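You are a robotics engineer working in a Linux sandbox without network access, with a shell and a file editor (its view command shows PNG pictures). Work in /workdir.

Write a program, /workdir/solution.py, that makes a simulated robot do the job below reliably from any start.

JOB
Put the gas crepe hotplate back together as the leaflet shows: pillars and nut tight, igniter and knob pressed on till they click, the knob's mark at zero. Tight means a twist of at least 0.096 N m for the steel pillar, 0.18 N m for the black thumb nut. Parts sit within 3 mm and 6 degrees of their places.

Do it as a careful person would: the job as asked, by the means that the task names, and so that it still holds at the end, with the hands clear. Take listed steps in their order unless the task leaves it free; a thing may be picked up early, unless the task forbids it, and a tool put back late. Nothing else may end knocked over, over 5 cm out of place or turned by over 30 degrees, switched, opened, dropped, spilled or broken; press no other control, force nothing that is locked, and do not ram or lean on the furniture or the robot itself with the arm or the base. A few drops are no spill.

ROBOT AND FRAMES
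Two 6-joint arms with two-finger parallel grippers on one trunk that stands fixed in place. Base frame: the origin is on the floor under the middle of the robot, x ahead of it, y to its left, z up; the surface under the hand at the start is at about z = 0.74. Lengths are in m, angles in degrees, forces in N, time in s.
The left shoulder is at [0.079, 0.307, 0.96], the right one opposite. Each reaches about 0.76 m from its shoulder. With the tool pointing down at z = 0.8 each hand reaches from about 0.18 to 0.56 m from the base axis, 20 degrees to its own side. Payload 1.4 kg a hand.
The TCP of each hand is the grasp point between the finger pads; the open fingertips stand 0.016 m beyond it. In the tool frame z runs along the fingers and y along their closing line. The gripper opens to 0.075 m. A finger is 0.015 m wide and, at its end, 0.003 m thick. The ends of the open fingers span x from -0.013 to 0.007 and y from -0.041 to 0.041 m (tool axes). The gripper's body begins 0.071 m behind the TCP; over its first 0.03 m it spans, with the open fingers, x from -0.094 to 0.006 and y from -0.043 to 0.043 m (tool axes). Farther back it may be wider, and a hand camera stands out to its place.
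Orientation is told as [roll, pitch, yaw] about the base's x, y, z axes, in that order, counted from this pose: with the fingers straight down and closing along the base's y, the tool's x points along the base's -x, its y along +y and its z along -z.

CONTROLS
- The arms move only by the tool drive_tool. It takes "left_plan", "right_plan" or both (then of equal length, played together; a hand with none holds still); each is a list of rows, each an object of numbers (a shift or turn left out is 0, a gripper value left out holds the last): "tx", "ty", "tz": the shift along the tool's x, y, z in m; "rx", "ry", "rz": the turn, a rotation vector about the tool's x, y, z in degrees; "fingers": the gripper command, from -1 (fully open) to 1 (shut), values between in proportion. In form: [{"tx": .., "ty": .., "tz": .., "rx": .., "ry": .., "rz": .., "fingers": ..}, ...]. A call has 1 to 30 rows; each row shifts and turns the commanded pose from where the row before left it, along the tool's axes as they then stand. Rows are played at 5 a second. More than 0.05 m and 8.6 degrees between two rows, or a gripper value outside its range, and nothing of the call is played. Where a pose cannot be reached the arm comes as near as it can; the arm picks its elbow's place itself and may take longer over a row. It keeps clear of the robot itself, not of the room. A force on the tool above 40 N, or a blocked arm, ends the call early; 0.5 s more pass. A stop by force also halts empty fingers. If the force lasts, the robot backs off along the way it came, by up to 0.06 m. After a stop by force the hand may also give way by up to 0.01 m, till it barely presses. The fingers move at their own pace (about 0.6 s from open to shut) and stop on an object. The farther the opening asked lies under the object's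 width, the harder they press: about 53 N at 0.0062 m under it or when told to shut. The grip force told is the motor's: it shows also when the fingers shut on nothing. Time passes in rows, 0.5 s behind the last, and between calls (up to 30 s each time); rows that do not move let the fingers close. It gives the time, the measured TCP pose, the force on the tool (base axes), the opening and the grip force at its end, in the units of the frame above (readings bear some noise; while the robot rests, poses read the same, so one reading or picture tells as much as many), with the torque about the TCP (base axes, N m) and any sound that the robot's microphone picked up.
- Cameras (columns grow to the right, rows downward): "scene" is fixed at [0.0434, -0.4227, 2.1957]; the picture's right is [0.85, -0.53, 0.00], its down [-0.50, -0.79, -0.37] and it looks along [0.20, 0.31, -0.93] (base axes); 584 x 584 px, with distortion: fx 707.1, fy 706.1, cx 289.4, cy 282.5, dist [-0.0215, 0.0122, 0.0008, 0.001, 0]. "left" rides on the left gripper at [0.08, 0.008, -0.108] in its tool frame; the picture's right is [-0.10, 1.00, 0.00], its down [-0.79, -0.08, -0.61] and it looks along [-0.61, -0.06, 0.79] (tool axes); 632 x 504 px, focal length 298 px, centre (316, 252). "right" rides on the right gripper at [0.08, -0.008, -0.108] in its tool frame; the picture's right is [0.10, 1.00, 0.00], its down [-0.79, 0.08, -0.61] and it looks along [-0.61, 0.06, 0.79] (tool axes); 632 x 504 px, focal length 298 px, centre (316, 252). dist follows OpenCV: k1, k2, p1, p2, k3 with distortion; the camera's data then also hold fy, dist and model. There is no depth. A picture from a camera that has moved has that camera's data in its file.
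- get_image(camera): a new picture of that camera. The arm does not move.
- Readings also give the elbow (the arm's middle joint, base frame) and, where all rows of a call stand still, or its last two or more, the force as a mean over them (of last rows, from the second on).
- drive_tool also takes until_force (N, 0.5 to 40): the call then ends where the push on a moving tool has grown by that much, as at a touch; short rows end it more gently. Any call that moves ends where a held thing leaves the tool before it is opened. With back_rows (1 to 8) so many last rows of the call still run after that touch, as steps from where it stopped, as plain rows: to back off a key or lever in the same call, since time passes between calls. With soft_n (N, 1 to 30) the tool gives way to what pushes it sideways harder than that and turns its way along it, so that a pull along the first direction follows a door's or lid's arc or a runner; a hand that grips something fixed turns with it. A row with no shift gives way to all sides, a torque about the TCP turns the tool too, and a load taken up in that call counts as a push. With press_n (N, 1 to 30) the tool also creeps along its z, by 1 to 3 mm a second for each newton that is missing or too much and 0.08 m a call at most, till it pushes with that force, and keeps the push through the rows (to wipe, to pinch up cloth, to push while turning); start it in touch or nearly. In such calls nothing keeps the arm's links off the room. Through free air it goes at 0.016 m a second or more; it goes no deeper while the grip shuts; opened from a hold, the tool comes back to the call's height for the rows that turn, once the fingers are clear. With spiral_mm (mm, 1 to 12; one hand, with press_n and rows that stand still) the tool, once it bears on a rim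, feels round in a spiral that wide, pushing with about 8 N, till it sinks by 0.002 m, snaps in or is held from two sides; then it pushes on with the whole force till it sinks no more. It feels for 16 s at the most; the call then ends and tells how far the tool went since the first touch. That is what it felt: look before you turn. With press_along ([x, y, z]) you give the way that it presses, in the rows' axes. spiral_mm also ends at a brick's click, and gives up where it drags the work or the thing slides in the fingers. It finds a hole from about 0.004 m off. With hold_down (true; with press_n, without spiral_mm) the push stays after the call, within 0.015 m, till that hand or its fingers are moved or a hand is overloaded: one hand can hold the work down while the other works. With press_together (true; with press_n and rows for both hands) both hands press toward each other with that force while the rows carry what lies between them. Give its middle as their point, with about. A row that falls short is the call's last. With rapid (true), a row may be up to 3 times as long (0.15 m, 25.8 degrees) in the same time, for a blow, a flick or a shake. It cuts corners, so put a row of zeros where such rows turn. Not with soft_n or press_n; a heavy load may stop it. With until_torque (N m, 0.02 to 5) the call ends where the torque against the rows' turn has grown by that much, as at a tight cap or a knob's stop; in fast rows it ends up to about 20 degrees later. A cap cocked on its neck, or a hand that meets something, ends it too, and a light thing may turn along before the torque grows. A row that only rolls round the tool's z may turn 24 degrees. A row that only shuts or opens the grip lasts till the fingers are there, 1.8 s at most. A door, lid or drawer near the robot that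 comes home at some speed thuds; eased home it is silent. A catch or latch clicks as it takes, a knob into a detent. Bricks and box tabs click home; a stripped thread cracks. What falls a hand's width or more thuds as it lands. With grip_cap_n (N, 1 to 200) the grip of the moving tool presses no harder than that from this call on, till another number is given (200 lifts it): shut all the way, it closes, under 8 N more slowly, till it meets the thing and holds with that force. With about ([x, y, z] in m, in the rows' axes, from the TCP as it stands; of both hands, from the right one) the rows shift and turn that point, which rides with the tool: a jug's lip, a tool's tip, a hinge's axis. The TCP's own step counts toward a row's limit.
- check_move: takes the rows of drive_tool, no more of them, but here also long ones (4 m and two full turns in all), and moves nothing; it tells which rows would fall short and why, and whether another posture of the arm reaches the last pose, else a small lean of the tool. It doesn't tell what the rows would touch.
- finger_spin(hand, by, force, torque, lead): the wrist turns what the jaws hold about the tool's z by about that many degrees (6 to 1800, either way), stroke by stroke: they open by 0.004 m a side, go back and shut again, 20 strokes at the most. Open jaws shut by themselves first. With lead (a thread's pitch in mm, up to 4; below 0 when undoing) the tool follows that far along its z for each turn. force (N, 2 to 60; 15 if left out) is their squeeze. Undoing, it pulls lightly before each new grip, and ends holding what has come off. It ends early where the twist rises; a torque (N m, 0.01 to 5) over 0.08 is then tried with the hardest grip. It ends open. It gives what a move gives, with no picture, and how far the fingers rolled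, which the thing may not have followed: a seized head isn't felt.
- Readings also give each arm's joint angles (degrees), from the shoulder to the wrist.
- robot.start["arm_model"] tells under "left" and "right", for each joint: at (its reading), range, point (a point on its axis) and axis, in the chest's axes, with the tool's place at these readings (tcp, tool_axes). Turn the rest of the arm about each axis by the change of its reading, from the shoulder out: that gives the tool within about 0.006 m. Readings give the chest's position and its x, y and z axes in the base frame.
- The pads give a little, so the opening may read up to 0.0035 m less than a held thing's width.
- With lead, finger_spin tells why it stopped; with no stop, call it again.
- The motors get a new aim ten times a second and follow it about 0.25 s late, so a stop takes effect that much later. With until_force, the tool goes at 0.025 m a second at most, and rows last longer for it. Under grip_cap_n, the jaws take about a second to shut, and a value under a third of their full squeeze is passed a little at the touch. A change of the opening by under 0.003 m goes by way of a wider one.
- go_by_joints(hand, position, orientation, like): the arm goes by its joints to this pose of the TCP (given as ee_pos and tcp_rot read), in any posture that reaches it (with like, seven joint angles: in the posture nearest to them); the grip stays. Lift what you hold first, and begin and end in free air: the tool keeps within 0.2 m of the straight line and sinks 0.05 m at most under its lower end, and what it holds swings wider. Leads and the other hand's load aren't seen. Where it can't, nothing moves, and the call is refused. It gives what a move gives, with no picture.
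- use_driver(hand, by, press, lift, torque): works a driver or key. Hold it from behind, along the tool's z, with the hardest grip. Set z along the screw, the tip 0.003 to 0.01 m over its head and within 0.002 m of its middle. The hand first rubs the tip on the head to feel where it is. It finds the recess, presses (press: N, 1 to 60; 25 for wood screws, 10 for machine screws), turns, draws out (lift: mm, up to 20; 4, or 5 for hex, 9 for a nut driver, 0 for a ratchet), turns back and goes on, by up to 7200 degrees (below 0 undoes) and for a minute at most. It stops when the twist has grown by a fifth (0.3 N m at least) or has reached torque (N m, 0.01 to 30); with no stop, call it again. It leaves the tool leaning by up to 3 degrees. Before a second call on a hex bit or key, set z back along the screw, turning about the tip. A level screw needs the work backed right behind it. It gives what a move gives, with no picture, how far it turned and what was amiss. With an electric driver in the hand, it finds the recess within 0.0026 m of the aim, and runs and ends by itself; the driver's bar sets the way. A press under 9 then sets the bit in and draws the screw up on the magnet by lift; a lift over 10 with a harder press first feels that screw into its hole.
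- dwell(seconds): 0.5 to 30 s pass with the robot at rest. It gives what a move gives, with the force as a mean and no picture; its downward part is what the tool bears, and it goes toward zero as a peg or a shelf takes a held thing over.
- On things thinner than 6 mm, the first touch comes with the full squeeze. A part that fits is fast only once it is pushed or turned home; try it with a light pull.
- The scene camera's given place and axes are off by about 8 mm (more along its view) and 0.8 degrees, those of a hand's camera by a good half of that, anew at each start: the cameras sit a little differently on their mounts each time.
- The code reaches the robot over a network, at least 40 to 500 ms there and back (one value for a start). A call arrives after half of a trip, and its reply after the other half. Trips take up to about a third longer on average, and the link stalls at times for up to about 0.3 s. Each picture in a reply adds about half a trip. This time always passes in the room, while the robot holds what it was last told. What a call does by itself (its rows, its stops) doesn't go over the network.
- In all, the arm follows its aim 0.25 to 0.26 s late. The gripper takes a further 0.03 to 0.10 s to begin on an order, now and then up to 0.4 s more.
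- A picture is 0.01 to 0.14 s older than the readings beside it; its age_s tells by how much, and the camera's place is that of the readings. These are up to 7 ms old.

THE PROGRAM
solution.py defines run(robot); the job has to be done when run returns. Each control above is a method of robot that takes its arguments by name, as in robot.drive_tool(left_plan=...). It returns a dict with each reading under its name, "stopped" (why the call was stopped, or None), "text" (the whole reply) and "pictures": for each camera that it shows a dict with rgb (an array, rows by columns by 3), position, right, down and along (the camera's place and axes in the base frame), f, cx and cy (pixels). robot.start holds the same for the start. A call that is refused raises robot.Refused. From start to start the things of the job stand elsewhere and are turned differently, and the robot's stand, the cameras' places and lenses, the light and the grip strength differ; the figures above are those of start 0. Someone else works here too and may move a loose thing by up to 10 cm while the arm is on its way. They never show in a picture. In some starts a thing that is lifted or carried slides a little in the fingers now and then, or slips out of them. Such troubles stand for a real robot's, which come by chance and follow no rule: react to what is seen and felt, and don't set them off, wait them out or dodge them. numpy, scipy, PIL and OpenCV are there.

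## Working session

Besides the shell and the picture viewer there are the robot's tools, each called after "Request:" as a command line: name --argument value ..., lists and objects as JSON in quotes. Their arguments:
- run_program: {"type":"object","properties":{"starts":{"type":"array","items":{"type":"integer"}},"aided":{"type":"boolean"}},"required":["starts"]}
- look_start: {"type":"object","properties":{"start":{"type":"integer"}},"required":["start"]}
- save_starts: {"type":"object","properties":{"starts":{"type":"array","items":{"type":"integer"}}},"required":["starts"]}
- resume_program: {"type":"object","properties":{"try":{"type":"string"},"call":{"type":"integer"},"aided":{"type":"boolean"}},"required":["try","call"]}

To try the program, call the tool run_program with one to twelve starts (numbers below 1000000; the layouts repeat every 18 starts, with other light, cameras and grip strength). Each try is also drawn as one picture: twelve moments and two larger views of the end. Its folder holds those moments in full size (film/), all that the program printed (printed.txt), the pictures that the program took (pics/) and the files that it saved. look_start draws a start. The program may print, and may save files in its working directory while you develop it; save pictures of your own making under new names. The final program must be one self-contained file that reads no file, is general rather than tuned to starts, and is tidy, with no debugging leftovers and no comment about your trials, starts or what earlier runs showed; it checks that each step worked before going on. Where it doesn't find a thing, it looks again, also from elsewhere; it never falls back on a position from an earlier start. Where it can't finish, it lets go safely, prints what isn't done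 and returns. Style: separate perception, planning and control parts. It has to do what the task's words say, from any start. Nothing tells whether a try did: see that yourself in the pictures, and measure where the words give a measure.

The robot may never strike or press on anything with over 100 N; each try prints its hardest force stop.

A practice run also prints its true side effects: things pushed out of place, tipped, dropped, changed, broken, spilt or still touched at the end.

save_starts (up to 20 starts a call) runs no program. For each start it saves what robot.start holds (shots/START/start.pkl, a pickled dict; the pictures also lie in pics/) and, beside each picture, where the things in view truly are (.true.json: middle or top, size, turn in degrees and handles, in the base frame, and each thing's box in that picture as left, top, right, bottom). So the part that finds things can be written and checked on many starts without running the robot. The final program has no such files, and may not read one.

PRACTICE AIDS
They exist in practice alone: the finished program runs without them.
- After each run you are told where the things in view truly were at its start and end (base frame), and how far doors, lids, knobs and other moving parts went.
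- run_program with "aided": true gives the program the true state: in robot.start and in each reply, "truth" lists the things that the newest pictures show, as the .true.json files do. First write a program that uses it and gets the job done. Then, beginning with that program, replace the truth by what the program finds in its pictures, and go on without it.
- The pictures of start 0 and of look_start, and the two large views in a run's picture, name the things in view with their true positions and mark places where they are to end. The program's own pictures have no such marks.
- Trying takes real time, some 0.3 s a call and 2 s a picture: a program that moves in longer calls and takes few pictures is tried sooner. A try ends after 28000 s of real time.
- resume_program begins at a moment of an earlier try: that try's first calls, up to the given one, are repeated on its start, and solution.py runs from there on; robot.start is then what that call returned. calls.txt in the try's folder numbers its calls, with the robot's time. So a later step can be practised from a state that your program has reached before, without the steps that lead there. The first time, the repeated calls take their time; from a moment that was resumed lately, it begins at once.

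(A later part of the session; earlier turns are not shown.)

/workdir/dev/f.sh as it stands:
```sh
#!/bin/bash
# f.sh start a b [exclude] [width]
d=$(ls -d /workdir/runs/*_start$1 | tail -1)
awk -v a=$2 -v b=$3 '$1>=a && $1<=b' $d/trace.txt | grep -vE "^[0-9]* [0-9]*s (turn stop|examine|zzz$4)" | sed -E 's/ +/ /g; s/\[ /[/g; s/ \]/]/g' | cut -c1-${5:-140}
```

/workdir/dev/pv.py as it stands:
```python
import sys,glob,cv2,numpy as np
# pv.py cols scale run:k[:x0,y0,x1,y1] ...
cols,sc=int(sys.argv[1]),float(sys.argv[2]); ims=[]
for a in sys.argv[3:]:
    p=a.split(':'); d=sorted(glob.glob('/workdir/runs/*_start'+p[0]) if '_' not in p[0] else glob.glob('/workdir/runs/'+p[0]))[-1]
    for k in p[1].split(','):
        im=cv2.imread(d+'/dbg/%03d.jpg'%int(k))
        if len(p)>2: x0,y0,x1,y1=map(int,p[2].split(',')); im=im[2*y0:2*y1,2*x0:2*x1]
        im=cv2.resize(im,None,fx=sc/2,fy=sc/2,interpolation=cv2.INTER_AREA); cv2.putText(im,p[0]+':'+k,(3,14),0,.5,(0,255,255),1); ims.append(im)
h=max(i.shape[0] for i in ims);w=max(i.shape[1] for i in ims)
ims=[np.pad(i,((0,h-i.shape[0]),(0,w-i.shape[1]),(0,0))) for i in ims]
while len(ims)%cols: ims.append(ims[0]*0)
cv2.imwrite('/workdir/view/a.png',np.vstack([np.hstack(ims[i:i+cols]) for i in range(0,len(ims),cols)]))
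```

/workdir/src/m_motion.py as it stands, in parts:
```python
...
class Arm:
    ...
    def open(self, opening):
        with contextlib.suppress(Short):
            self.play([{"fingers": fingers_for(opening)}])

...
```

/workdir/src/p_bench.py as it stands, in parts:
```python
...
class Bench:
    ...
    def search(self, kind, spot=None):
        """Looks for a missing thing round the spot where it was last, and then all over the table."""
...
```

```bash
cd /workdir/dev; ./f.sh 186 575 642 '|stroke|retake|  pressed|burner|dab' 135 | tail -32; grep -n "^CAP\|^SLEEVE\|^NUT\|^KNOB\|^PILLAR\|^IGNITER" -A1 ../src/e_parts.py | cut -c1-220; grep -n "def orient_thing" -B32 -A40 ../src/f_find.py
```

```text
602 1640s watch 0.85/54 [1.4 -2.8 -0.5 -0.1 0. 0.] tru [1.2 -0.9 -0.6] T0 Y96 z0 #122
604 1643s watch 0.74/54 [-0.2 -0.2 -0.1 -0.1 0. -0.] tru [1. -1. -0.7] T0 Y96 z0 #123
607 1653s down [1.6 -0.2 3.1 -0. -0.7 0.1] q [39. 35.3 110.6 33.6 91.2 34.5] 
608 1653s centre 0.81/56 [0. 0.6 0.3 -0. -0. 0.] #124
609 1654s grip 24.7 30.6 
610 1654s in hand 0.58|0.70/30 [0.3 0. 0.2 0. -0.2 -0.] #125
611 1657s lifted [-3.4 3. -10.8 0.7 0.9 -0.] [1.3, -1.8, -3.4] 
613 1663s in hand 0.75|0.75/28 [0.1 -0. 0.1 0.1 -0.8 0.] #126
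613 1663s sight True drift [-0.3 -0.3 0.1 0.1 0.1 -0.] part [-0.5 -0.1 25.1 -0.1 0.2 -0.3] tru [0.4 0.2 -0.5] T1 Y93 z100 
615 1666s in hand 0.74|0.74/28 [-0. 0. 0.2 0.1 -0.3 -0.] #128
615 1666s sight True drift [-0. -0.1 0. 0.1 0.1 -0.] part [-0.8 0.7 15.4 0.1 -0.1 0.1] tru [0.7 0.5 -0.2] T1 Y94 z90 
616 1670s over [0.4 0.5 12.8 0.2 -0.1 0.1] q [12.6 35.3 87.7 57.8 91.1 5.5] 
617 1672s lower 3.8 [-0.3 -1. 7.2 0. -0.1 -0.] 
618 1674s lower -1.8 [0.3 -1.4 0.7 -0.2 -0.2 -0.] 
619 1676s lower -8.3 [0.3 -1.1 -0.1 0. -0.2 -0.] 
620 1678s bear [0.2 -0.9 0.2 -0.3 -0.1 -0.1] 
624 1683s check True 0.75/54 [0. -0.6 -0.8 -0. -0. 0.] tru [0.5 0.2 -1.4] T0 Y94 z76 #130
624 1683s == brass flame cap left True cost 0.0 lean 0/0 [300. 680. 741.4] 
626 1690s watch 0.53/54 [-0.4 1.7 0.4 0. 0. -0.] tru [2.3 2.6 0.3] T180 Y113 z0 #131
628 1694s watch 0.52/54 [-0.6 0.7 0.2 0.1 0.1 0.] tru [1.8 3.3 0.5] T180 Y113 z0 #132
629 1698s down [0.3 0.1 0.9 0.1 0. -0.] q [-54.7 58.7 66.1 54.9 92.4 -39.3] 
630 1698s centre 0.63/56 [-0.4 -0.2 0.4 0. -0. -0.] #133
631 1700s grip 25.0 31.6 
632 1700s in hand 0.55|0.72/27 [-0.1 0.1 0.3 0. 0. -0.] #134
633 1702s lifted [-2.1 -1.8 -6.3 -0.5 0.4 -0.1] [-0.3, -2.0, -2.9] 
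636 1712s in hand 0.52|0.75/29 [2.5 0.3 -1.7 -0.3 -10.7 -0.2] SLID #135
636 1712s sight True drift [0.1 0.3 -0.3 0.2 0.1 -0.] part [0.9 3.3 30.9 9.3 -5.7 -0.1] tru [1.2 1.3 -1.9] T179 Y151 z107 
638 1716s in hand 0.77|0.77/27 [-0.1 -0.1 0.2 -0.2 -0.3 0.1] #137
638 1716s sight True drift [0.2 -0.2 -0.3 0.3 0.1 -0.1] part [0.6 -0.1 17.4 0.2 -0.5 -0.] tru [0.7 0.8 -1.2] T169 Y150 z91 
639 1720s over [0.3 0.7 12.7 0.2 0. 0.1] q [12. 35.7 89.9 59.1 81.2 64.6] 
640 1722s lower 3.7 [0.1 -0.7 9.2 -0.1 -0.3 -0.] 
641 1723s bear [0.3 -0.1 9.1 0. -0.2 0.] 
169:PILLAR = Turned("steel pillar", [(8.2, 0), (8.8, 1), (8.85, 64), (7, 68)], "white", ANY_EDGE, GREY_EDGE)
170:IGNITER = Turned("white igniter", [(8, 0), (8, 48), (4.5, 52)], "white", ANY_EDGE, extra=[Drum(0.001, 0.052, 0.059)],
171-                 outline=igniter_outline)
172:SLEEVE = Turned("copper sleeve", [(12, 0), (12.4, 1), (12.4, 19), (11.5, 20)], "copper", RED_EDGE)
173:NUT = Turned("black thumb nut", [(10.3, 0), (13.4, 5.8), (13.5, 16)], "glossy black", DARK_EDGE)
174:CAP = Turned("brass flame cap", [(12.6, 0.7), (12.75, 13.4), (11.1, 15.8)], "brass", BRASS_EDGE, BRIGHT_EDGE)
175:KNOB = Turned("gas knob", [(17.8, 0), (16.7, 20.7), (15.5, 22)], "glossy black", DARK_EDGE, repeat=360, outline=knob_outline)
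176-POST = Turned("centre post", [(6, 0), (6, 40)], "brass", BRASS_EDGE)
70-
71-    def outline(eye):
72-        return unhidden(thing.kind.outline(eye), thing.pose, eye, others)
73-
74-    sights = [(view, outline, lambda x, camera=view.camera.inv(): camera @ moved(x)) for view in views]
75-    x, _, agree, count = fit_edges(sights, np.zeros(6), 0, spread, reaches)
76-    return Thing(thing.kind, moved(x)), agree / max(count, 1), count
77-
78-
79-def best_views(views, thing, count):
80-    """The views that show the thing from nearest and highest."""
81-    points = thing.pose.apply(thing.kind.outline(np.array([0.1, 0.0, 0.3])).points)
82-
83-    def worth(view):
84-        offset = view.camera.p - thing.pose.p
85-        return view.shows(view.project(points)).mean() * offset[2] / length(offset) ** 2
86-
87-    ranked = sorted(((worth(view), k) for k, view in enumerate(views)), reverse=True)[:count]
88-    return [views[k] for value, k in ranked if value > max(0.3 * ranked[0][0], 0.5)]
89-
90-
91-def turn_thing(thing, views):
92-    """The plate or the knob, turned so that its handles or its mark lie on theirs in the views."""
93-    outline, step, full = (handles_outline, 2, 14) if thing.kind is PLATE else (mark_outline, 6, 100)
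94-
95-    def score(pose):
96-        return sum(placement_scores(view, outline(pose.inv().apply(view.camera.p)), [view.camera.inv() @ pose], 2, full=full)[0]
97-                   for view in views)
98-
99-    return Thing(thing.kind, max((thing.pose @ Pose(R=rot_z(turn)) for turn in range(0, thing.kind.repeat, step)), key=score))
100-
101-
102:def orient_thing(thing, views, others):
103-    """A lying part, fitted anew and with its foot at the right end. One that fell beside the peg board has its foot there."""
104-    def evidence(guess):
105-        total = 0.0
106-        for view in views:
107-            pose = fit_thing(guess, [view], (1.5, 1.5, 1.5, 1, 1, 1), (3, 2), others)[0].pose
108-            eye, to_camera = pose.inv().apply(view.camera.p), view.camera.inv() @ pose
109-            edges = Edges(view, unhidden(ends_outline(thing.kind, eye), pose, eye, others), to_camera, 2)
110-            total += (edges.support(to_camera, 0.6) - 0.5 * len(edges.weight)) * (0.2 / length(eye)) ** 2
111-        return total
112-
113-    def toppled(guess):
114-        return any(other.kind is BOARD and other.distance(guess.pose.p) < 0.008 for other in others)
115-
116-    thing = fit_thing(thing, views, LYING, (9, 5, 3, 2), others)[0]
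117-    guesses = [fit_thing(end, views, LYING, (5, 3, 2), others)[0] for end in (thing, thing.reversed())]
118-    dbg("ends", [evidence(guess) for guess in guesses], [toppled(guess) for guess in guesses], guesses[0].middle * 1000, guesses[0].pose.R[:, 2])  #DBG
119-    return max(guesses, key=lambda guess: evidence(guess) + 12 * toppled(guess))
120-
121-
122-def fit_fallen(thing, views, known, table):
123-    """Fits a thing that may lie anyhow; one that nearly stands on the table is taken to. Returns it and the share of its outline on edges."""
124-    kind, others = thing.kind, [other for other in known if other.distance(thing.middle) < thing.kind.radius + 0.05]
125-    thing = fit_thing(thing, views, FALLEN, (6, 4) if isinstance(kind, Turned) else (14, 9, 5), others)[0]
126-    thing, share, _ = fit_thing(turn_thing(thing, views) if kind in (PLATE, KNOB) else thing, views, FALLEN, (5, 3, 2), others)
127-    if thing.pose.tilt < 0.05 / kind.radius + 2 and abs(thing.pose.p[2] - table) < 0.005:
128-        thing.pose = Pose([*thing.pose.p[:2], table], rot_z(thing.pose.yaw))
129-    return thing, share
130-
131-
132-def laid(kind, spot, turn):
133-    """The pose of a round part that lies on its side over a spot."""
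134-    return Pose(spot, rot_z(turn)) @ Pose([-kind.height / 2, 0.0, kind.radius], rot_y(90))
135-
136-
137-def stances(kind, table, fallen=False):
138-    """The ways in which a thing may rest over the origin: poses, and the level at which it shows best."""
139-    turns = {BURNER: range(0, 60, 6), BOARD: range(0, 180, 4), LEAFLET: range(-30, 31, 2)}.get(kind, [0])
140-    found = [([Pose(UP * table, rot_z(turn)) for turn in turns], table + kind.level)]
141-    if kind in (PILLAR, IGNITER) and not fallen:
142-        found.append(([Pose(UP * (table + BOARD_TOP))], table + BOARD_TOP + kind.level))
```

```bash
cd /workdir/dev; ./f.sh 186 455 600 '|stroke|retake|  pressed|burner|dab|lower|bear|centre|lifted|down' 135 | grep -E "==|!!|search|confirm|watch|check|T[1-9][0-9]" | head -30; python3 pv.py 6 1.6 186:122,123,124,131,132,133:256,150,376,270 186:125,126,128,134,135,137:256,190,376,310; sed -n 143,150p ../src/f_find.py; grep -n "def ends_outline" -A16 ../src/e_parts.py; grep -h "T1[5-8][0-9]" ../runs/02*/trace.txt | wc -l; grep -l "T1[5-8][0-9]" ../runs/0[12]*/trace.txt
```

```text
458 1321s search brass flame cap 6 [656.9 57.8 741.4] 0.0 tru [0.7 -0.3 -0.1] T180 Y93 z0 
458 1321s == brass flame cap left False cost 6.0 lean 44/44 [656.9 57.8 741.4] [300. 680. 741.4] 
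462 1331s watch 0.65/54 [0. 2. 2.6 -0. -0.1 -0.] tru [0.7 1.7 2.5] T180 Y93 z0 #74
465 1337s watch 0.57/54 [0.1 -0.8 -0.1 -0. 0. -0.] tru [0.8 1. 2.3] T180 Y93 z0 #75
483 1380s == brass flame cap left True cost 0.7 lean 20/20 [218.8 132.4 741.4] 
486 1390s watch 0.84/54 [-0.2 -0.8 -0.8 -0.1 -0.1 0.] tru [-0.7 0.5 -0.9] T0 Y1 z0 #80
488 1394s watch 0.84/54 [0.1 -0.2 0.1 -0. 0. -0.] tru [-0.5 0.3 -0.9] T0 Y1 z0 #81
509 1437s check True 0.92/54 [0.5 -0.4 -1. -0. 0. 0.] tru [0.7 -0. -1.6] T0 Y120 z76 #88
509 1437s == brass flame cap left True cost 0.8 lean 20/20 [228.6 23.7 741.4] 
511 1444s watch 0.93/54 [-0.1 -0.7 -0.5 -0. 0. 0.] tru [-0.8 -0. -0.6] T0 Y-139 z0 #89
513 1447s watch 0.88/54 [0.2 0.4 0.1 -0.1 0.1 0.] tru [-0.5 0.3 -0.5] T0 Y-139 z0 #90
531 1482s check True 0.95/54 [0.7 0.3 -0.8 -0. 0. 0.] tru [-0.2 -0.3 -1.4] T0 Y-42 z76 #97
531 1482s == brass flame cap left True cost 0.0 lean 0/0 [309.3 -75.2 741.4] 
533 1489s watch 0.83/54 [1.3 -1.6 -0.4 -0.1 0. 0.] tru [0.4 -0.9 -0.5] T0 Y134 z0 #98
535 1492s watch 0.74/54 [-0.3 -0. 0. -0. 0. -0.] tru [0.1 -0.9 -0.5] T0 Y134 z0 #99
553 1529s check True 0.83/54 [0.1 0.5 0.6 -0. -0. 0.] tru [0.7 0.2 0.] T0 Y-169 z76 #106
553 1529s == brass flame cap right True cost 1.6 lean 30/30 [426.5 -223.1 741.4] 
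556 1538s watch 0.84/54 [-0.1 -1.2 -0.3 0. -0.1 0.] tru [-1.8 -0.4 -0.4] T0 Y-71 z0 #107
558 1541s watch 0.76/54 [-0.1 0. 0. 0. -0.1 0.] tru [-1.9 -0.4 -0.4] T0 Y-71 z0 #108
578 1579s check True 0.82/52 [0.3 -0.2 0.8 0.1 -0.1 -0.] tru [-0.1 -0.5 0.2] T0 Y-24 z76 #115
578 1579s == brass flame cap right False cost 2.5 lean 0/0 [432.4 -281.1 741.4] [300. 80. 741.4] 
580 1589s watch 0.80/54 [1. 0.7 -0.5 -0. 0. 0.] tru [-0.8 -0.5 -0.6] T0 Y95 z0 #116
582 1593s watch 0.73/54 [-0.3 0.1 -0.2 -0. 0. 0.] tru [-1.2 -0.4 -0.8] T0 Y95 z0 #117
599 1629s == brass flame cap left True cost 0.0 lean 0/0 [300. 80. 741.4] 
    if kind in (PILLAR, IGNITER) or (fallen and isinstance(kind, Turned)):
        found.append(([laid(kind, UP * (table + 0.002), turn) for turn in range(0, 180, 12)], table + kind.radius + 0.005))
    return found


def template(kind, pose, z):
    """Weights for the cells that a thing over the origin covers at height z, and for a ring of cells round these."""
    half = int((kind.radius + (kind.height / 2 if pose.tilt > 45 else 0) + 0.014) / CELL)
156:def ends_outline(kind, eye):
157-    """What tells the two ends of a long part apart: the taper of its top and the hole in its foot."""
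158-    outline = lathe_outline(kind.profile, eye, ANY_EDGE, 0.001)
159-    outline = outline.where(np.abs(outline.points[:, 2] - kind.body_height / 2) > kind.body_height / 2 - 0.0045)
160-    if -eye[2] > 0.3 * length(eye):
161-        outline += circle(0.006 if kind is CAP else 0.0033, 0.0, ANY_EDGE, 20)
162-    return outline + flanks(eye, 0.0009, 0.053, 0.059, ANY_EDGE, 8) if kind is IGNITER else outline
163-
164-
165-def igniter_outline(eye):
166-    return Turned.outline(IGNITER, eye) + flanks(eye, 0.0009, 0.054, 0.059, ANY_EDGE, 2)
167-
168-
169-PILLAR = Turned("steel pillar", [(8.2, 0), (8.8, 1), (8.85, 64), (7, 68)], "white", ANY_EDGE, GREY_EDGE)
170-IGNITER = Turned("white igniter", [(8, 0), (8, 48), (4.5, 52)], "white", ANY_EDGE, extra=[Drum(0.001, 0.052, 0.059)],
171-                 outline=igniter_outline)
172-SLEEVE = Turned("copper sleeve", [(12, 0), (12.4, 1), (12.4, 19), (11.5, 20)], "copper", RED_EDGE)
81
../runs/023_start186/trace.txt
../runs/023_start193/trace.txt
```

View /workdir/view/a.png

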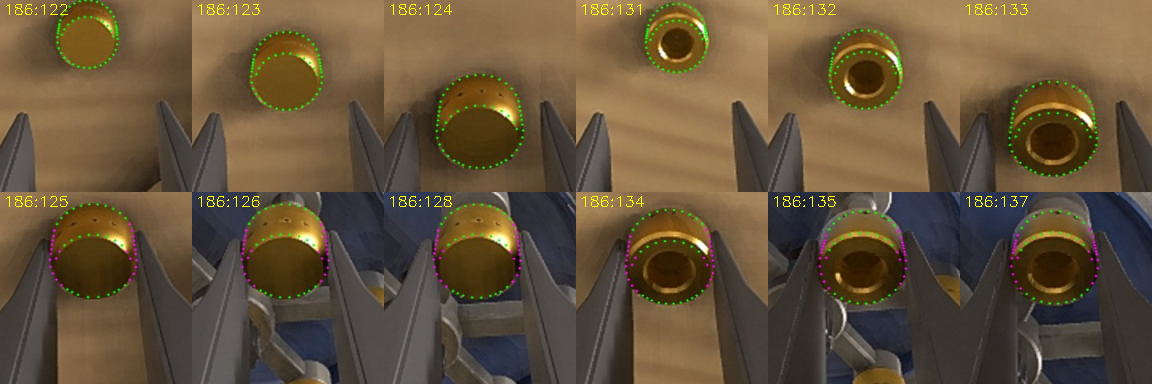

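```bash
cd /workdir/dev; X='|stroke|retake|  pressed|burner|centre'; ./f.sh 186 425 457 "$X" 150 | tail -9; echo; ./f.sh 193 520 600 "$X" 150 | head -24; echo; ./f.sh 182 850 1030 "$X|dab" 140 | grep -A32 -m1 "== brass" | tail -1 >/dev/null; ./f.sh 182 865 1030 "$X|dab|watch" 140 | head -40; grep -c "left the tool" ../runs/02*/trace.txt | grep -v ":0"
```

```text
432 1264s check True 0.59/40 [-0.2 -0.1 -0.6 0. -0. -0.] tru [0.3 0.2 -0.6] T0 Y-66 z82 #69
432 1264s == brass flame cap left False cost 5.7 lean 44/44 [639. 23.8 741.4] [300. 680. 741.4] 
434 1278s watch 0.70/54 [2. 1.1 0.8 0. -0.1 0.] tru [0.7 0.8 0.7] T0 Y-88 z0 #70
436 1282s watch 0.65/54 [-0.3 0.3 0.8 0. -0.1 0.] tru [0.4 1.1 1.5] T0 Y-88 z0 #71
438 1288s down [0.3 0.2 1.5 0.1 -0. 0.1] q [30.1 71.5 49.1 18.9 111.8 18.2] 
440 1291s grip 24.8 33.0 
441 1291s in hand 0.42|0.45/33 [0.6 0.2 -0.4 -0.1 -1.1 -0.] #73
442 1293s lifted [-3.3 1.8 -10.2 0.6 1.1 -0.1] [-3.6, 1.5, -1.8] 
443 1297s !! the left arm stopped: stopped in row 13 (left hand): the held thing left the tool; the commanded pose is now the measured one 

520 1453s down [0.2 0.4 0.1 0.2 -0. -0.3] q [45.8 23.9 134.8 -13.4 89.6 6.6] 
522 1455s grip 25.0 33.0 
523 1455s in hand 0.71|0.71/31 [-0.1 0. 0.2 0.2 -1. 0.] #80
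524 1457s lifted [-2.6 -2.4 -3.6 -0.7 0.5 0.] [1.2, 1.8, -3.5] 
526 1464s in hand 0.68|0.68/31 [0.1 -0. -0. -0. -0.4 0.] #81
526 1464s sight True drift [-2.2 0.6 -1.3 0. 0.2 -0.] part [-5.9 0.3 27.2 -0.1 0.7 0.1] tru [3.4 -0.1 -1.4] T2 Y57 z103 
529 1471s in hand 0.68|0.68/31 [0.1 -0. -0. -0.1 -0.3 0.] #83
529 1471s sight True drift [-1.7 0.3 -0.7 -0. 0.1 -0.] part [0.5 -0.3 17.5 -0. -0. 0.1] tru [3.5 -0.4 -1.1] T2 Y57 z93 
532 1481s over [2.4 0.4 17.1 0.1 -0.4 -0.2] q [24.7 60.9 42.6 43.7 93.5 13.7] 
533 1483s lower 8.1 [0.4 0.5 10.6 0. -0.1 -0.2] 
534 1485s lower 1.6 [-0.2 0.2 5.4 -0.1 -0. -0.1] 
535 1487s lower -3.6 [-1. 1.4 5.5 0.3 -0.3 0.] 
536 1489s bear [-5.6 0.3 3.1 -0.5 0.9 0.3] 
537 1491s lower -5.9 [-3.2 0.1 3.4 -0.1 0.3 0.2] 
538 1493s bear [-4.1 -1. 2.7 -0.4 0.6 0.2] 
542 1499s check True 0.02/49 [0. -0. -0. 0. 0. -0.] tru [19. -13.2 31.4] T180 Y27 z44 #85
544 1503s check True 0.04/54 [0.1 -0. 0.8 0. 0. 0.] tru [19.1 -13.2 32.2] T180 Y27 z44 #86
546 1507s check True 0.09/54 [-0.3 -0.2 -2.9 0. -0. -0.] tru [18.7 -13.4 28.5] T180 Y27 z44 #87
546 1507s !! not seen 
546 1507s !! a brass flame cap is not where it was 
573 1560s fallen [578.1 -47.7 795.9] T75 c0.56 s0.48 m0.36 
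573 1560s fallen [580.5 -46. 793.3] T117 c0.54 s0.73 m0.54 
573 1560s fallen [581.4 -45.8 792.9] T9 c0.45 s0.40 m0.27 
573 1560s fallen [580.6 -46.5 794.] T19 c0.43 s0.38 m0.25 

865 2110s lower 4.5 [2.8 -1.1 9.9 -0.4 -1. 0.1] 
866 2112s bear [-2.4 -0.1 8.4 0.3 0.6 0.1] 
893 2176s in hand 0.68|0.68/35 [0.1 -0. 0.1 0. -0.2 -0.] #105
893 2176s sight False drift [-0.3 -1.4 -0.9 -0.1 -0. 0.] part [-0.4 1.6 15. 0.3 -0.2 0.3] tru [6.1 -2.2 -0.6] T2 Y142 z91 
896 2186s over [0.4 -0.5 17.2 -0.1 -0.2 -0.2] q [22.8 67.2 40.7 26. 100.4 11.3] 
897 2187s lower 8.2 [0.5 -0.6 10.9 -0.2 -0. -0.1] 
898 2189s lower 1.9 [3.3 -0.3 8.4 -0.1 -0.6 0.1] 
899 2191s bear [0.8 0.5 7.6 0.1 0.2 0.1] 
925 2254s !! a brass flame cap does not go on 
928 2263s in hand 0.68|0.68/35 [0.2 -0.1 0. -0.1 -0.4 -0.] #107
930 2267s in hand 0.68|0.68/35 [-0. -0. 0. -0.1 0.2 0.] #108
933 2276s over [-0.9 -0.3 2.1 -0.1 0.2 -0.1] q [-30.8 37.6 123.6 -23.7 67.1 -20.] 
934 2278s lower -6.9 [3.2 1.7 -1.3 0.2 -0.8 -0.2] 
935 2279s bear [-0.4 -1.4 -1.9 -0.1 -0. -0.2] 
944 2296s body 3 3 [631.2 18.8 738.8] 1.7074908336006163 
944 2296s == brass flame cap left True cost 16.8 lean 50/50 [493.9 -191.3 737.1] 
953 2311s down [-0.3 0.2 -1.7 0.2 0.1 -0.1] q [43. 73.3 50.3 11.7 68.6 -16.] 
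955 2313s grip 25.3 31.0 
956 2313s in hand 0.42|0.68/16 [-0. 0.1 1.4 0.1 -2.1 0.] SLID #112
957 2316s lifted [-2.9 2.6 -8.9 0.4 0.5 -0.1] [3.0, -2.9, -1.9] 
959 2322s in hand 0.62|0.62/26 [0.1 -0.1 0.1 -0.2 -0.2 0.] #113
959 2322s sight True drift [-1.2 0. -0.7 -0. 0.1 -0.] part [-12.5 4. 32.7 -0.2 0.8 0.1] tru [3.3 -2.9 -0.9] T3 Y101 z107 
961 2326s in hand 0.60|0.60/27 [-0.1 0. -0. 0.2 -0.3 -0.] #115
961 2326s sight True drift [-1. -0.6 -0.9 -0.1 0. -0.] part [-5.7 2. 16.4 0.2 -0.5 0.] tru [3.8 -2.9 -1.2] T2 Y101 z92 
962 2330s over [-0.3 0.2 13.7 -0.1 -0. 0.1] q [17.3 76.5 22.3 38. 73.9 -12.4] 
963 2332s lower 4.7 [1.9 -0.2 6.7 -0.2 -0.4 -0.1] 
964 2334s lower -2.3 [10.1 -2. 15.4 -1. -2.8 -0.2] 
965 2336s bear [-2.5 0.7 7.9 0.5 0.5 -0.2] 
966 2338s lower -1.1 [4.4 -1.7 8.8 -0.5 -1.5 -0.2] 
967 2340s bear [0.4 2.2 7. 0.1 0.1 0.] 
968 2342s lower -2.0 [5.9 -1.7 9.2 -0.6 -1.4 -0.] 
969 2344s bear [2. 0.3 8.7 0. -0.6 -0.2] 
982 2376s lower -8.0 [9. -2.6 6.8 -0.9 -2.3 -0.2] 
983 2378s bear [2.5 -1.3 8.6 -0.3 -0.8 -0.2] 
996 2409s lower -6.2 [7. -4.2 7.7 -0.7 -1.9 -0.] 
997 2411s bear [1. 1.4 7.7 0.2 -0.2 0.] 
1001 2418s in hand 0.60|0.62/26 [-0. -0. 0.2 -0. 0.1 -0.] #117
1001 2418s sight True drift [-0.9 0.4 -0.7 -0.1 -0. -0.] part [-6.8 4. 15.2 0.3 0.2 -0.1] tru [3.9 -2.9 -1.4] T2 Y101 z90 
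1004 2427s over [0.7 -0. 13.6 0.2 -0.3 0.1] q [17.5 77.1 21.4 38.2 74.3 -12.5] 
1005 2429s lower 4.6 [0.9 1.3 7.3 -0. -0.1 0.1] 
../runs/021_start127/trace.txt:1
../runs/021_start129/trace.txt:1
../runs/021_start133/trace.txt:1
../runs/021_start134/trace.txt:1
../runs/021_start135/trace.txt:1
../runs/021_start139/trace.txt:1
../runs/022_start169/trace.txt:1
../runs/023_start182/trace.txt:3
../runs/023_start186/trace.txt:1
../runs/023_start188/trace.txt:1
../runs/023_start195/trace.txt:1
../runs/023_start197/trace.txt:2
```

```bash
cd /workdir/dev; X='|stroke|retake|  pressed|fallen'; ./f.sh 183 372 470 "$X" 135 | head -26; echo; ./f.sh 192 618 720 "$X" 135 | head -18; echo; ./f.sh 193 415 512 "$X" 135 | grep -v "pic\|turn" | head -30
```

```text
373 982s watch 0.94/44 [2.4 -0.3 1.2 0. 0. 0.] tru [2.1 1.2 1.2] T0 Y139 z0 #52
376 988s watch 0.94/46 [0.2 0.5 -0.7 0. 0. 0.] tru [2.2 1.6 0.5] T0 Y139 z0 #53
379 997s down [0.5 -0.9 0.1 0. -0.1 -0.1] q [16.1 87.1 32.6 2.6 88.1 84.3] 
380 999s drag from [-0.9 -0.2 -0.9 -0. -0. -0.1] [3.0, -0.4, 2.3] 
381 999s pic #54
382 1005s drag to [-61. -19.4 -19.8 -1. 2.5 0.1] [-51.8 -18.4 0.] [3.1, 1.3, 0.5] 
383 1005s pic #55
384 1008s == copper sleeve right False cost 9.2 lean 50/50 [694.8 -73.2 741.2] [400. 140. 740.7] 
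386 1019s watch 0.00/48 [0. 0. 0. 0. -0. -0.] tru [-39.7 -12.8 -1.5] T90 Y98 z-5 #56
386 1019s !! a copper sleeve is not where it was 
401 1042s search copper sleeve 6 [736.8 -58.8 740.7] 0.0 tru [2.3 1.6 -2.] T90 Y98 z-5 
401 1042s == copper sleeve right False drag cost 9.5 lean 53/53 [736.8 -58.8 740.7] [685. -77.2 740.7] 
403 1050s watch 0.45/46 [2.3 -0.9 -0.3 -0. -0. 0.] tru [4.6 0.7 -2.3] T90 Y98 z-5 #57
406 1055s watch 0.36/46 [-0.3 -0.2 0.8 -0. -0. -0.] tru [4.3 0.5 -1.4] T90 Y98 z-5 #58
410 1067s down [1.4 0.2 2.8 0.2 -0.3 -0.] q [16.1 80.8 41.8 3.4 88.2 84.] 
411 1069s drag from [1. -1.2 2.4 0.3 -0.2 -0.1] [-9.8, -2.3, 6.7] 
412 1069s pic #59
413 1075s drag to [-61.4 -20.1 -19.3 -1.1 2.9 -0.1] [-51.8 -18.5 0.] [0.0, -0.1, 0.5] 
414 1075s pic #60
415 1078s == copper sleeve right False cost 8.4 lean 50/50 [677.4 -80. 741.3] [400. 140. 740.7] 
419 1092s watch 0.00/48 [-0. 0. 0. 0. -0. -0.] tru [-56.1 -19.6 -1.4] T90 Y98 z-5 #61
419 1092s !! a copper sleeve is not where it was 
452 1142s confirm [739.4 -57.6 749.7] 81.87022494970654 0.467074383860049 tru [5.9 2.7 -2.9] T90 Y98 z-5 #62
452 1142s search copper sleeve 11 [739.6 -67.5 748.3] 81.87022494970654 tru [5.9 2.7 -2.9] T90 Y98 z-5 
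460 1152s ends [-9.51, 0.51] [0.0, 0.0] [734.4 -62.3 755.6] [0. 1. 0.] 

619 1393s check True 0.77/54 [0.2 0.4 0.2 0. -0. 0.] tru [0.5 -0.3 -0.4] T0 Y-41 z76 #92
619 1393s == brass flame cap left False drag cost 9.9 lean 48/48 [723.1 66.5 739.5] [694.9 76.4 739.5] 
622 1405s watch 0.86/54 [0.3 -3. -0.5 0. 0. 0.] tru [2.5 -3.1 -0.6] T0 Y117 z0 #93
624 1408s watch 0.85/52 [0.5 0.6 0.6 0.1 -0. 0.] tru [3. -2.6 0.] T0 Y117 z0 #94
626 1414s down [-0. 0.3 -0.5 -0.2 -0. 0.1] q [21.6 80.1 41.1 13.8 83.8 -97.3] 
627 1415s drag from [-1. -1.7 0.8 0.3 -0.1 -0.3] [5.4, -1.7, 1.4] 
628 1415s pic #95
629 1421s drag to [-34.8 12.9 -15.4 0.6 2. -0.2] [-28.3 10. 0.] [1.0, 0.2, 1.5] 
630 1421s pic #96
631 1424s == brass flame cap left False cost 12.8 lean 50/50 [689.2 76.9 739.6] [380. -20. 739.5] 
634 1438s watch 0.17/54 [11.8 -8.4 6.8 0. -0. -0.] tru [-21. 2.9 6.9] T0 Y117 z0 #97
634 1438s !! a brass flame cap is not where it was 
643 1451s search brass flame cap 3 [725. 66.1 739.5] 0.0 tru [3. 0.5 -0.1] T0 Y117 z0 
643 1451s == brass flame cap left False drag cost 9.9 lean 48/48 [725. 66.1 739.5] [696.7 76. 739.5] 
645 1459s watch 0.86/54 [0.1 -2.5 -0.5 0. 0. 0.] tru [3.1 -2. -0.6] T0 Y117 z0 #98
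647 1462s watch 0.84/54 [-0.2 0.3 0.7 0. 0. 0.] tru [3. -1.7 0.1] T0 Y117 z0 #99
649 1467s down [-0.6 -0.8 1.2 -0.2 -0. -0.1] q [21.7 80.2 40.4 14.4 83.6 -97.4] 
650 1469s drag from [-0.4 0.5 -0.5 0.3 0.2 0.] [-3.1, 1.7, 2.9] 

416 1161s over [0.2 0.8 34.3 0. 0. -0.1] q [21.2 28.1 107.5 -10.4 79.6 -5.1] 
417 1163s lower 25.3 [1.4 0.7 29.1 0.1 -0.2 0.1] 
418 1165s lower 20.1 [0.6 0.4 22.9 0. -0.3 -0.] 
419 1167s lower 13.9 [2.1 0.8 18. 0.1 -0.4 -0.] 
420 1169s bear [-2.5 -1.4 13.5 -0.5 0.7 0.1] 
421 1171s lower 4.5 [1.1 -1.5 12.8 0.1 -0.3 -0.1] 
422 1173s bear [-1.2 -1.1 10.7 -0.1 0.4 -0.2] 
423 1175s lower 1.7 [0.2 0.4 4.3 -0. -0.3 0.2] 
424 1177s lower -4.7 [0.5 -1.4 0.3 0.2 -0.2 0.] 
425 1179s bear [-0.1 -0.6 -0.7 0.1 -0. 0.] 
431 1187s check True 0.55/209 [0.3 -0.2 0.9 -0.1 -0.2 0.2] tru [0.7 -0.8 0.9] T0 Y-28 z64 #59
431 1187s == black thumb nut right False drag cost 11.4 lean 63/63 [774. -169.4 742.8] [744.5 -174.8 742.8] 
433 1196s watch 0.79/40 [1.2 2.7 -0.1 -0. 0. -0.] tru [4.7 -1.5 -0.7] T0 Y-25 z0 #60
436 1202s watch 0.79/35 [0.6 0.2 -0.3 -0. -0. -0.] tru [5.3 -1.2 -0.9] T0 Y-25 z0 #61
438 1209s down [0.4 0.2 0.7 0.1 -0.1 0.] q [3.4 85.5 39.7 -4. 46.8 -114.7] 
439 1211s drag from [-0.5 -1.9 -1.4 -0.2 0.2 -0.2] [4.4, 1.1, 1.5] 
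441 1218s drag to [-27.1 -7.4 -0.7 -0.3 -0.5 -0.4] [-29.5 -5.4 0.] [2.7, 0.5, 1.6] 
443 1221s == black thumb nut right False cost 9.0 lean 54/54 [748.7 -173.9 742.5] [480. -460. 743.4] 
445 1234s watch 0.88/40 [12. 4.2 0.3 -0.1 0.1 -0.] tru [9.2 -1.4 -0.6] T0 Y-23 z0 #64
445 1234s !! a black thumb nut has been moved 
454 1250s body 3 3 [543. -92.5 743.7] 0.9105989366698851 
454 1250s == black thumb nut right False drag cost 10.8 lean 53/53 [760.7 -169.7 742.8] [715.9 -201.7 742.8] 
456 1263s watch 0.92/42 [-1.8 -1.1 -1. -0. -0. 0.] tru [7.4 -2.9 -1.9] T0 Y-23 z0 #65
459 1270s watch 0.90/38 [0.2 0.1 -1.2 0. 0. 0.] tru [7.7 -2.9 -3.] T0 Y-23 z0 #66
462 1280s down [0.1 0.7 1.8 -0.1 -0.4 0.] q [3.8 80.6 43.3 -1. 74.5 80.8] 
463 1282s drag from [1.4 -0.2 -0.7 -0. -0.6 -0.3] [-1.8, 0.9, 3.1] 
465 1288s drag to [-49.2 -34.2 -14.2 -0.7 1.6 -0.8] [-44.8 -32. 0.] [1.4, 0.8, 1.1] 
467 1292s == black thumb nut right False cost 9.9 lean 50/50 [709.9 -205. 740.6] [480. -460. 743.7] 
469 1308s watch 0.00/40 [-0. 0. 0. -0. 0. 0.] tru [-41.6 -37.1 -3.] T0 Y-23 z0 #69
469 1308s !! a black thumb nut is not where it was 
```

```bash
cd /workdir/dev; cat > z20.py <<'EOF'
import glob,re,numpy as np
for run in sorted(glob.glob('/workdir/runs/0[12]*_start*')):
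    try: L=[re.sub(r' +',' ',l) for l in open(run+'/trace.txt').read().split('\n')]
    except Exception: continue
    for i,l in enumerate(L):
        if ' drag cost' in l:
            to=next((x for x in L[i:i+22] if 'drag to' in x),''); j=L.index(to) if to else i
            w=next((x for x in L[j:j+12] if ' watch ' in x),'')
            m=re.search(r'watch (\S+) (\[[^\]]*\]) tru (\[[^\]]*\]) (T\d+)',w)
            print(run[14:17],run[-3:],l.split('== ')[1].split(' False')[0].split()[-2],re.search(r'lean (\d+)',l).group(1),re.search(r'\[[^\]]*\]',l).group(0),re.findall(r'\[[^\]]*\]',to)[0][:20] if to else '',m.group(1,3,4) if m else '')
EOF
python3 z20.py; python3 pv.py 6 1.0 183:54,55 192:95,96 193:62,63:216,150,416,330; cat layouts.py; sed -n 1,45p ../src/k_space.py
```

```text
019 121 nut 63 [ 773.6 -165.7 742.8] [-51.6 -33.9 -15.2 - ('0.11/38', '[-25.7 -23.5 -0.2]', 'T0')
021 139 nut 53 [ 775.5 -166.6 739.5] [-30.4 4.1 -2.4 -0.3 ('0.12/40', '[-20.6 3.5 -1.8]', 'T0')
021 139 nut 53 [ 772.9 -169.2 741.4] [-59.4 14.6 -17.3 -0 ('0.01/40', '[-57.1 14.9 0.2]', 'T0')
021 139 nut 53 [ 777.7 -169.7 741.4] [-38.2 -8.2 -17.8 -0 ('0.00/44', '[-35.8 -9.7 0.6]', 'T0')
021 139 nut 53 [ 782.4 -168.3 741.5] [-38.2 -8.2 -17.8 -0 ('0.00/44', '[-35.8 -9.7 0.6]', 'T0')
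021 139 nut 48 [ 742.9 -175.3 741.7]  ('0.00/44', '[-35.8 -9.7 0.6]', 'T0')
021 141 sleeve 63 [ 795.3 -135.7 740.4] [-53.4 -11.6 -1.8 -0 ('1.00/46', '[3.8 1.4 0.6]', 'T0')
022 178 sleeve 57 [ 792.8 -288.2 740.6] [-54.5 -0.7 -3.3 0.  ('0.94/44', '[ 2.5 0.8 -0.2]', 'T0')
022 178 sleeve 57 [ 794.8 -289.2 741.5] [-54.5 -0.7 -3.3 0.  ('0.94/44', '[ 2.5 0.8 -0.2]', 'T0')
023 183 sleeve 57 [753.2 -53.9 740.7] [-61. -19.4 -19.8 -1 ('0.00/48', '[-39.7 -12.8 -1.5]', 'T90')
023 183 sleeve 53 [736.8 -58.8 740.7] [-61.4 -20.1 -19.3 - ('0.00/48', '[-56.1 -19.6 -1.4]', 'T90')
023 183 sleeve 52 [738.7 -53.8 741.4]  ('0.32/44', '[ 3.9 2.2 -3.1]', 'T90')
023 192 cap 48 [723.1 66.5 739.5] [-34.8 12.9 -15.4 0. ('0.17/54', '[-21. 2.9 6.9]', 'T0')
023 192 cap 48 [725. 66.1 739.5] [-34.2 12.5 -16.5 0. ('0.22/54', '[-20.1 0.7 6.5]', 'T0')
023 192 cap 48 [725.3 66.1 739.5] [-34.7 12.7 -16.6 0. ('0.19/54', '[-23.5 0.3 6.8]', 'T0')
023 192 cap 48 [725.5 65.8 739.5] [-34.8 11.5 -16.9 0. ('0.21/54', '[-23.7 1.1 5.9]', 'T0')
023 192 cap 48 [725.8 65.6 739.5] [-34.3 12.4 -16.8 0. ('0.16/54', '[-22.7 1.2 5.4]', 'T0')
023 192 cap 48 [727.1 65. 739.5] [-34.2 14. -15.5 0.9 ('0.20/54', '[-22.3 0.7 7.1]', 'T0')
023 192 cap 53 [729.6 63.1 739.5] [-32.9 13.1 -15.9 0. ('0.13/54', '[-25. 1. 2.4]', 'T0')
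023 193 nut 63 [ 774. -169.4 742.8] [-27.1 -7.4 -0.7 -0. ('0.88/40', '[ 9.2 -1.4 -0.6]', 'T0')
023 193 nut 53 [ 760.7 -169.7 742.8] [-49.2 -34.2 -14.2 - ('0.00/40', '[-41.6 -37.1 -3. ]', 'T0')
023 193 nut 48 [ 753.5 -170.7 743.7] [-48.2 -35.2 -13.1 - ('0.00/40', '[-40.5 -36.8 -3.5]', 'T0')
023 193 nut 53 [ 761.9 -169.8 744. ] [-48.2 -35.2 -13.1 - ('0.00/40', '[-40.5 -36.8 -3.5]', 'T0')
023 195 sleeve 63 [ 795.3 -135.1 740.9] [-54.7 -12.2 -3.1 0. ('0.94/46', '[ 0.9 -1.6 1.3]', 'T0')
023 196 sleeve 57 [ 795.8 -288.2 740.2] [-54.9 -2.2 -2.9 -0. ('0.94/46', '[1.4 0.2 1.3]', 'T0')
from common import *
import pickle,glob
from lay import things as shot_things
KN={k.name:k for k in set(INVENTORY)}
def layout(n):
    f=[g for g in sorted(glob.glob('/workdir/runs/01[56]_start*/found.pkl')) if int(g.split('start')[1].split('/')[0])%18==n][0]
    d=pickle.load(open(f,'rb')); F=[Thing(KN[t[0]],Pose(t[1],t[2])) for t in d[2]]
    for t in F:
        if t.pose.tilt<45: t.pose=Pose([*t.pose.p[:2],d[0][2]+(BOARD_TOP if t.pose.p[2]-d[0][2]>.007 else 0)],rot_z(t.pose.yaw))
    return Pose(d[0],d[1]),F,d
if __name__=='__main__':
    for n in (1,4,6,10,11,17):
        b,F,d=layout(n); T=shot_things(n); tb=[t for t in T if t['name']=='hotplate body'][0]
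        Rt=rot_z(tb['yaw']+90); G=b@Pose(np.r_[tb['centre'][:2],.74]+Rt@[.0185,0,0],Rt).inv()
        print(n,' '.join('%s %.2f[%.0f]'%(f.kind.name.split()[-1][:3],t[3],1000*min([length(G.apply(u['centre'])-f.middle) for u in T if u['name']==f.kind.name],default=-.001)) for f,t in zip(F,d[2])))
# ======================================================================================
# Planning: free space, paths and places to look from
# ======================================================================================

FAR, OWN_MARGIN, LEAST_BEND = 0.03, 0.02, 34.0
SIGHT_LINE = np.array([-math.sin(math.radians(20)), 0.0, math.cos(math.radians(20))])


def finger_balls():
    """Balls (x, y, z, radius) that fill one finger, y counted from its pad."""
    balls = []
    for z, thickness in ((16, 3), (9, 3.6), (1, 4.6), (-9, 6), (-20, 9.5), (-33, 14), (-48, 19), (-64, 23)):
        r = thickness / 2
        front, back = 6 - 0.04 * z - r, -12 - 0.66 * (16 - z) + r
        balls += [(x, r, z, r) for x in np.linspace(back, front, 2 + int((front - back) / max(7, thickness)))]
    return np.array(balls) / 1000


def hand_balls():
    """Balls that fill the gripper's body, its rail, the camera on its bracket and the wrist."""
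    balls = [(x, y, z, 18) for x in (-76, -55, -33, -12) for y in (-25, 0, 25) for z in (-89, -115, -140)]
    balls += [(x, y, -84, 13) for x in (-70, -45, -20, 0) for y in (-52, 52)]
    balls += [(x, y, z, 12) for x, z in ((83, -112), (70, -126)) for y in (-18, -6, 6, 18)]
    balls += [(48, 0, -135, 14), (24, 0, -140, 16), (-44, 0, -170, 40), (-44, 0, -215, 40)]
    return np.array(balls) / 1000


FINGER_BALLS, HAND_BALLS = finger_balls(), hand_balls()


def gripper_balls(opening):
    finger = FINGER_BALLS + [0, opening / 2, 0, 0]
    return np.concatenate([finger, finger * [1, -1, 1, 1], HAND_BALLS])


def load_balls(kind, in_tool):
    """Balls round a held thing, in the tool's frame."""
    if isinstance(kind, Turned):
        points, radius = np.outer(np.linspace(0.005, kind.height - 0.005, 5), UP), kind.radius
    else:
        points, radius = np.array([bearing(a) * r * kind.radius for a in range(0, 360, 12) for r in (0.3, 0.6, 0.95)]), 0.008
    return np.c_[in_tool.apply(points), np.full(len(points), radius)]


def rest_pose(hand):
```

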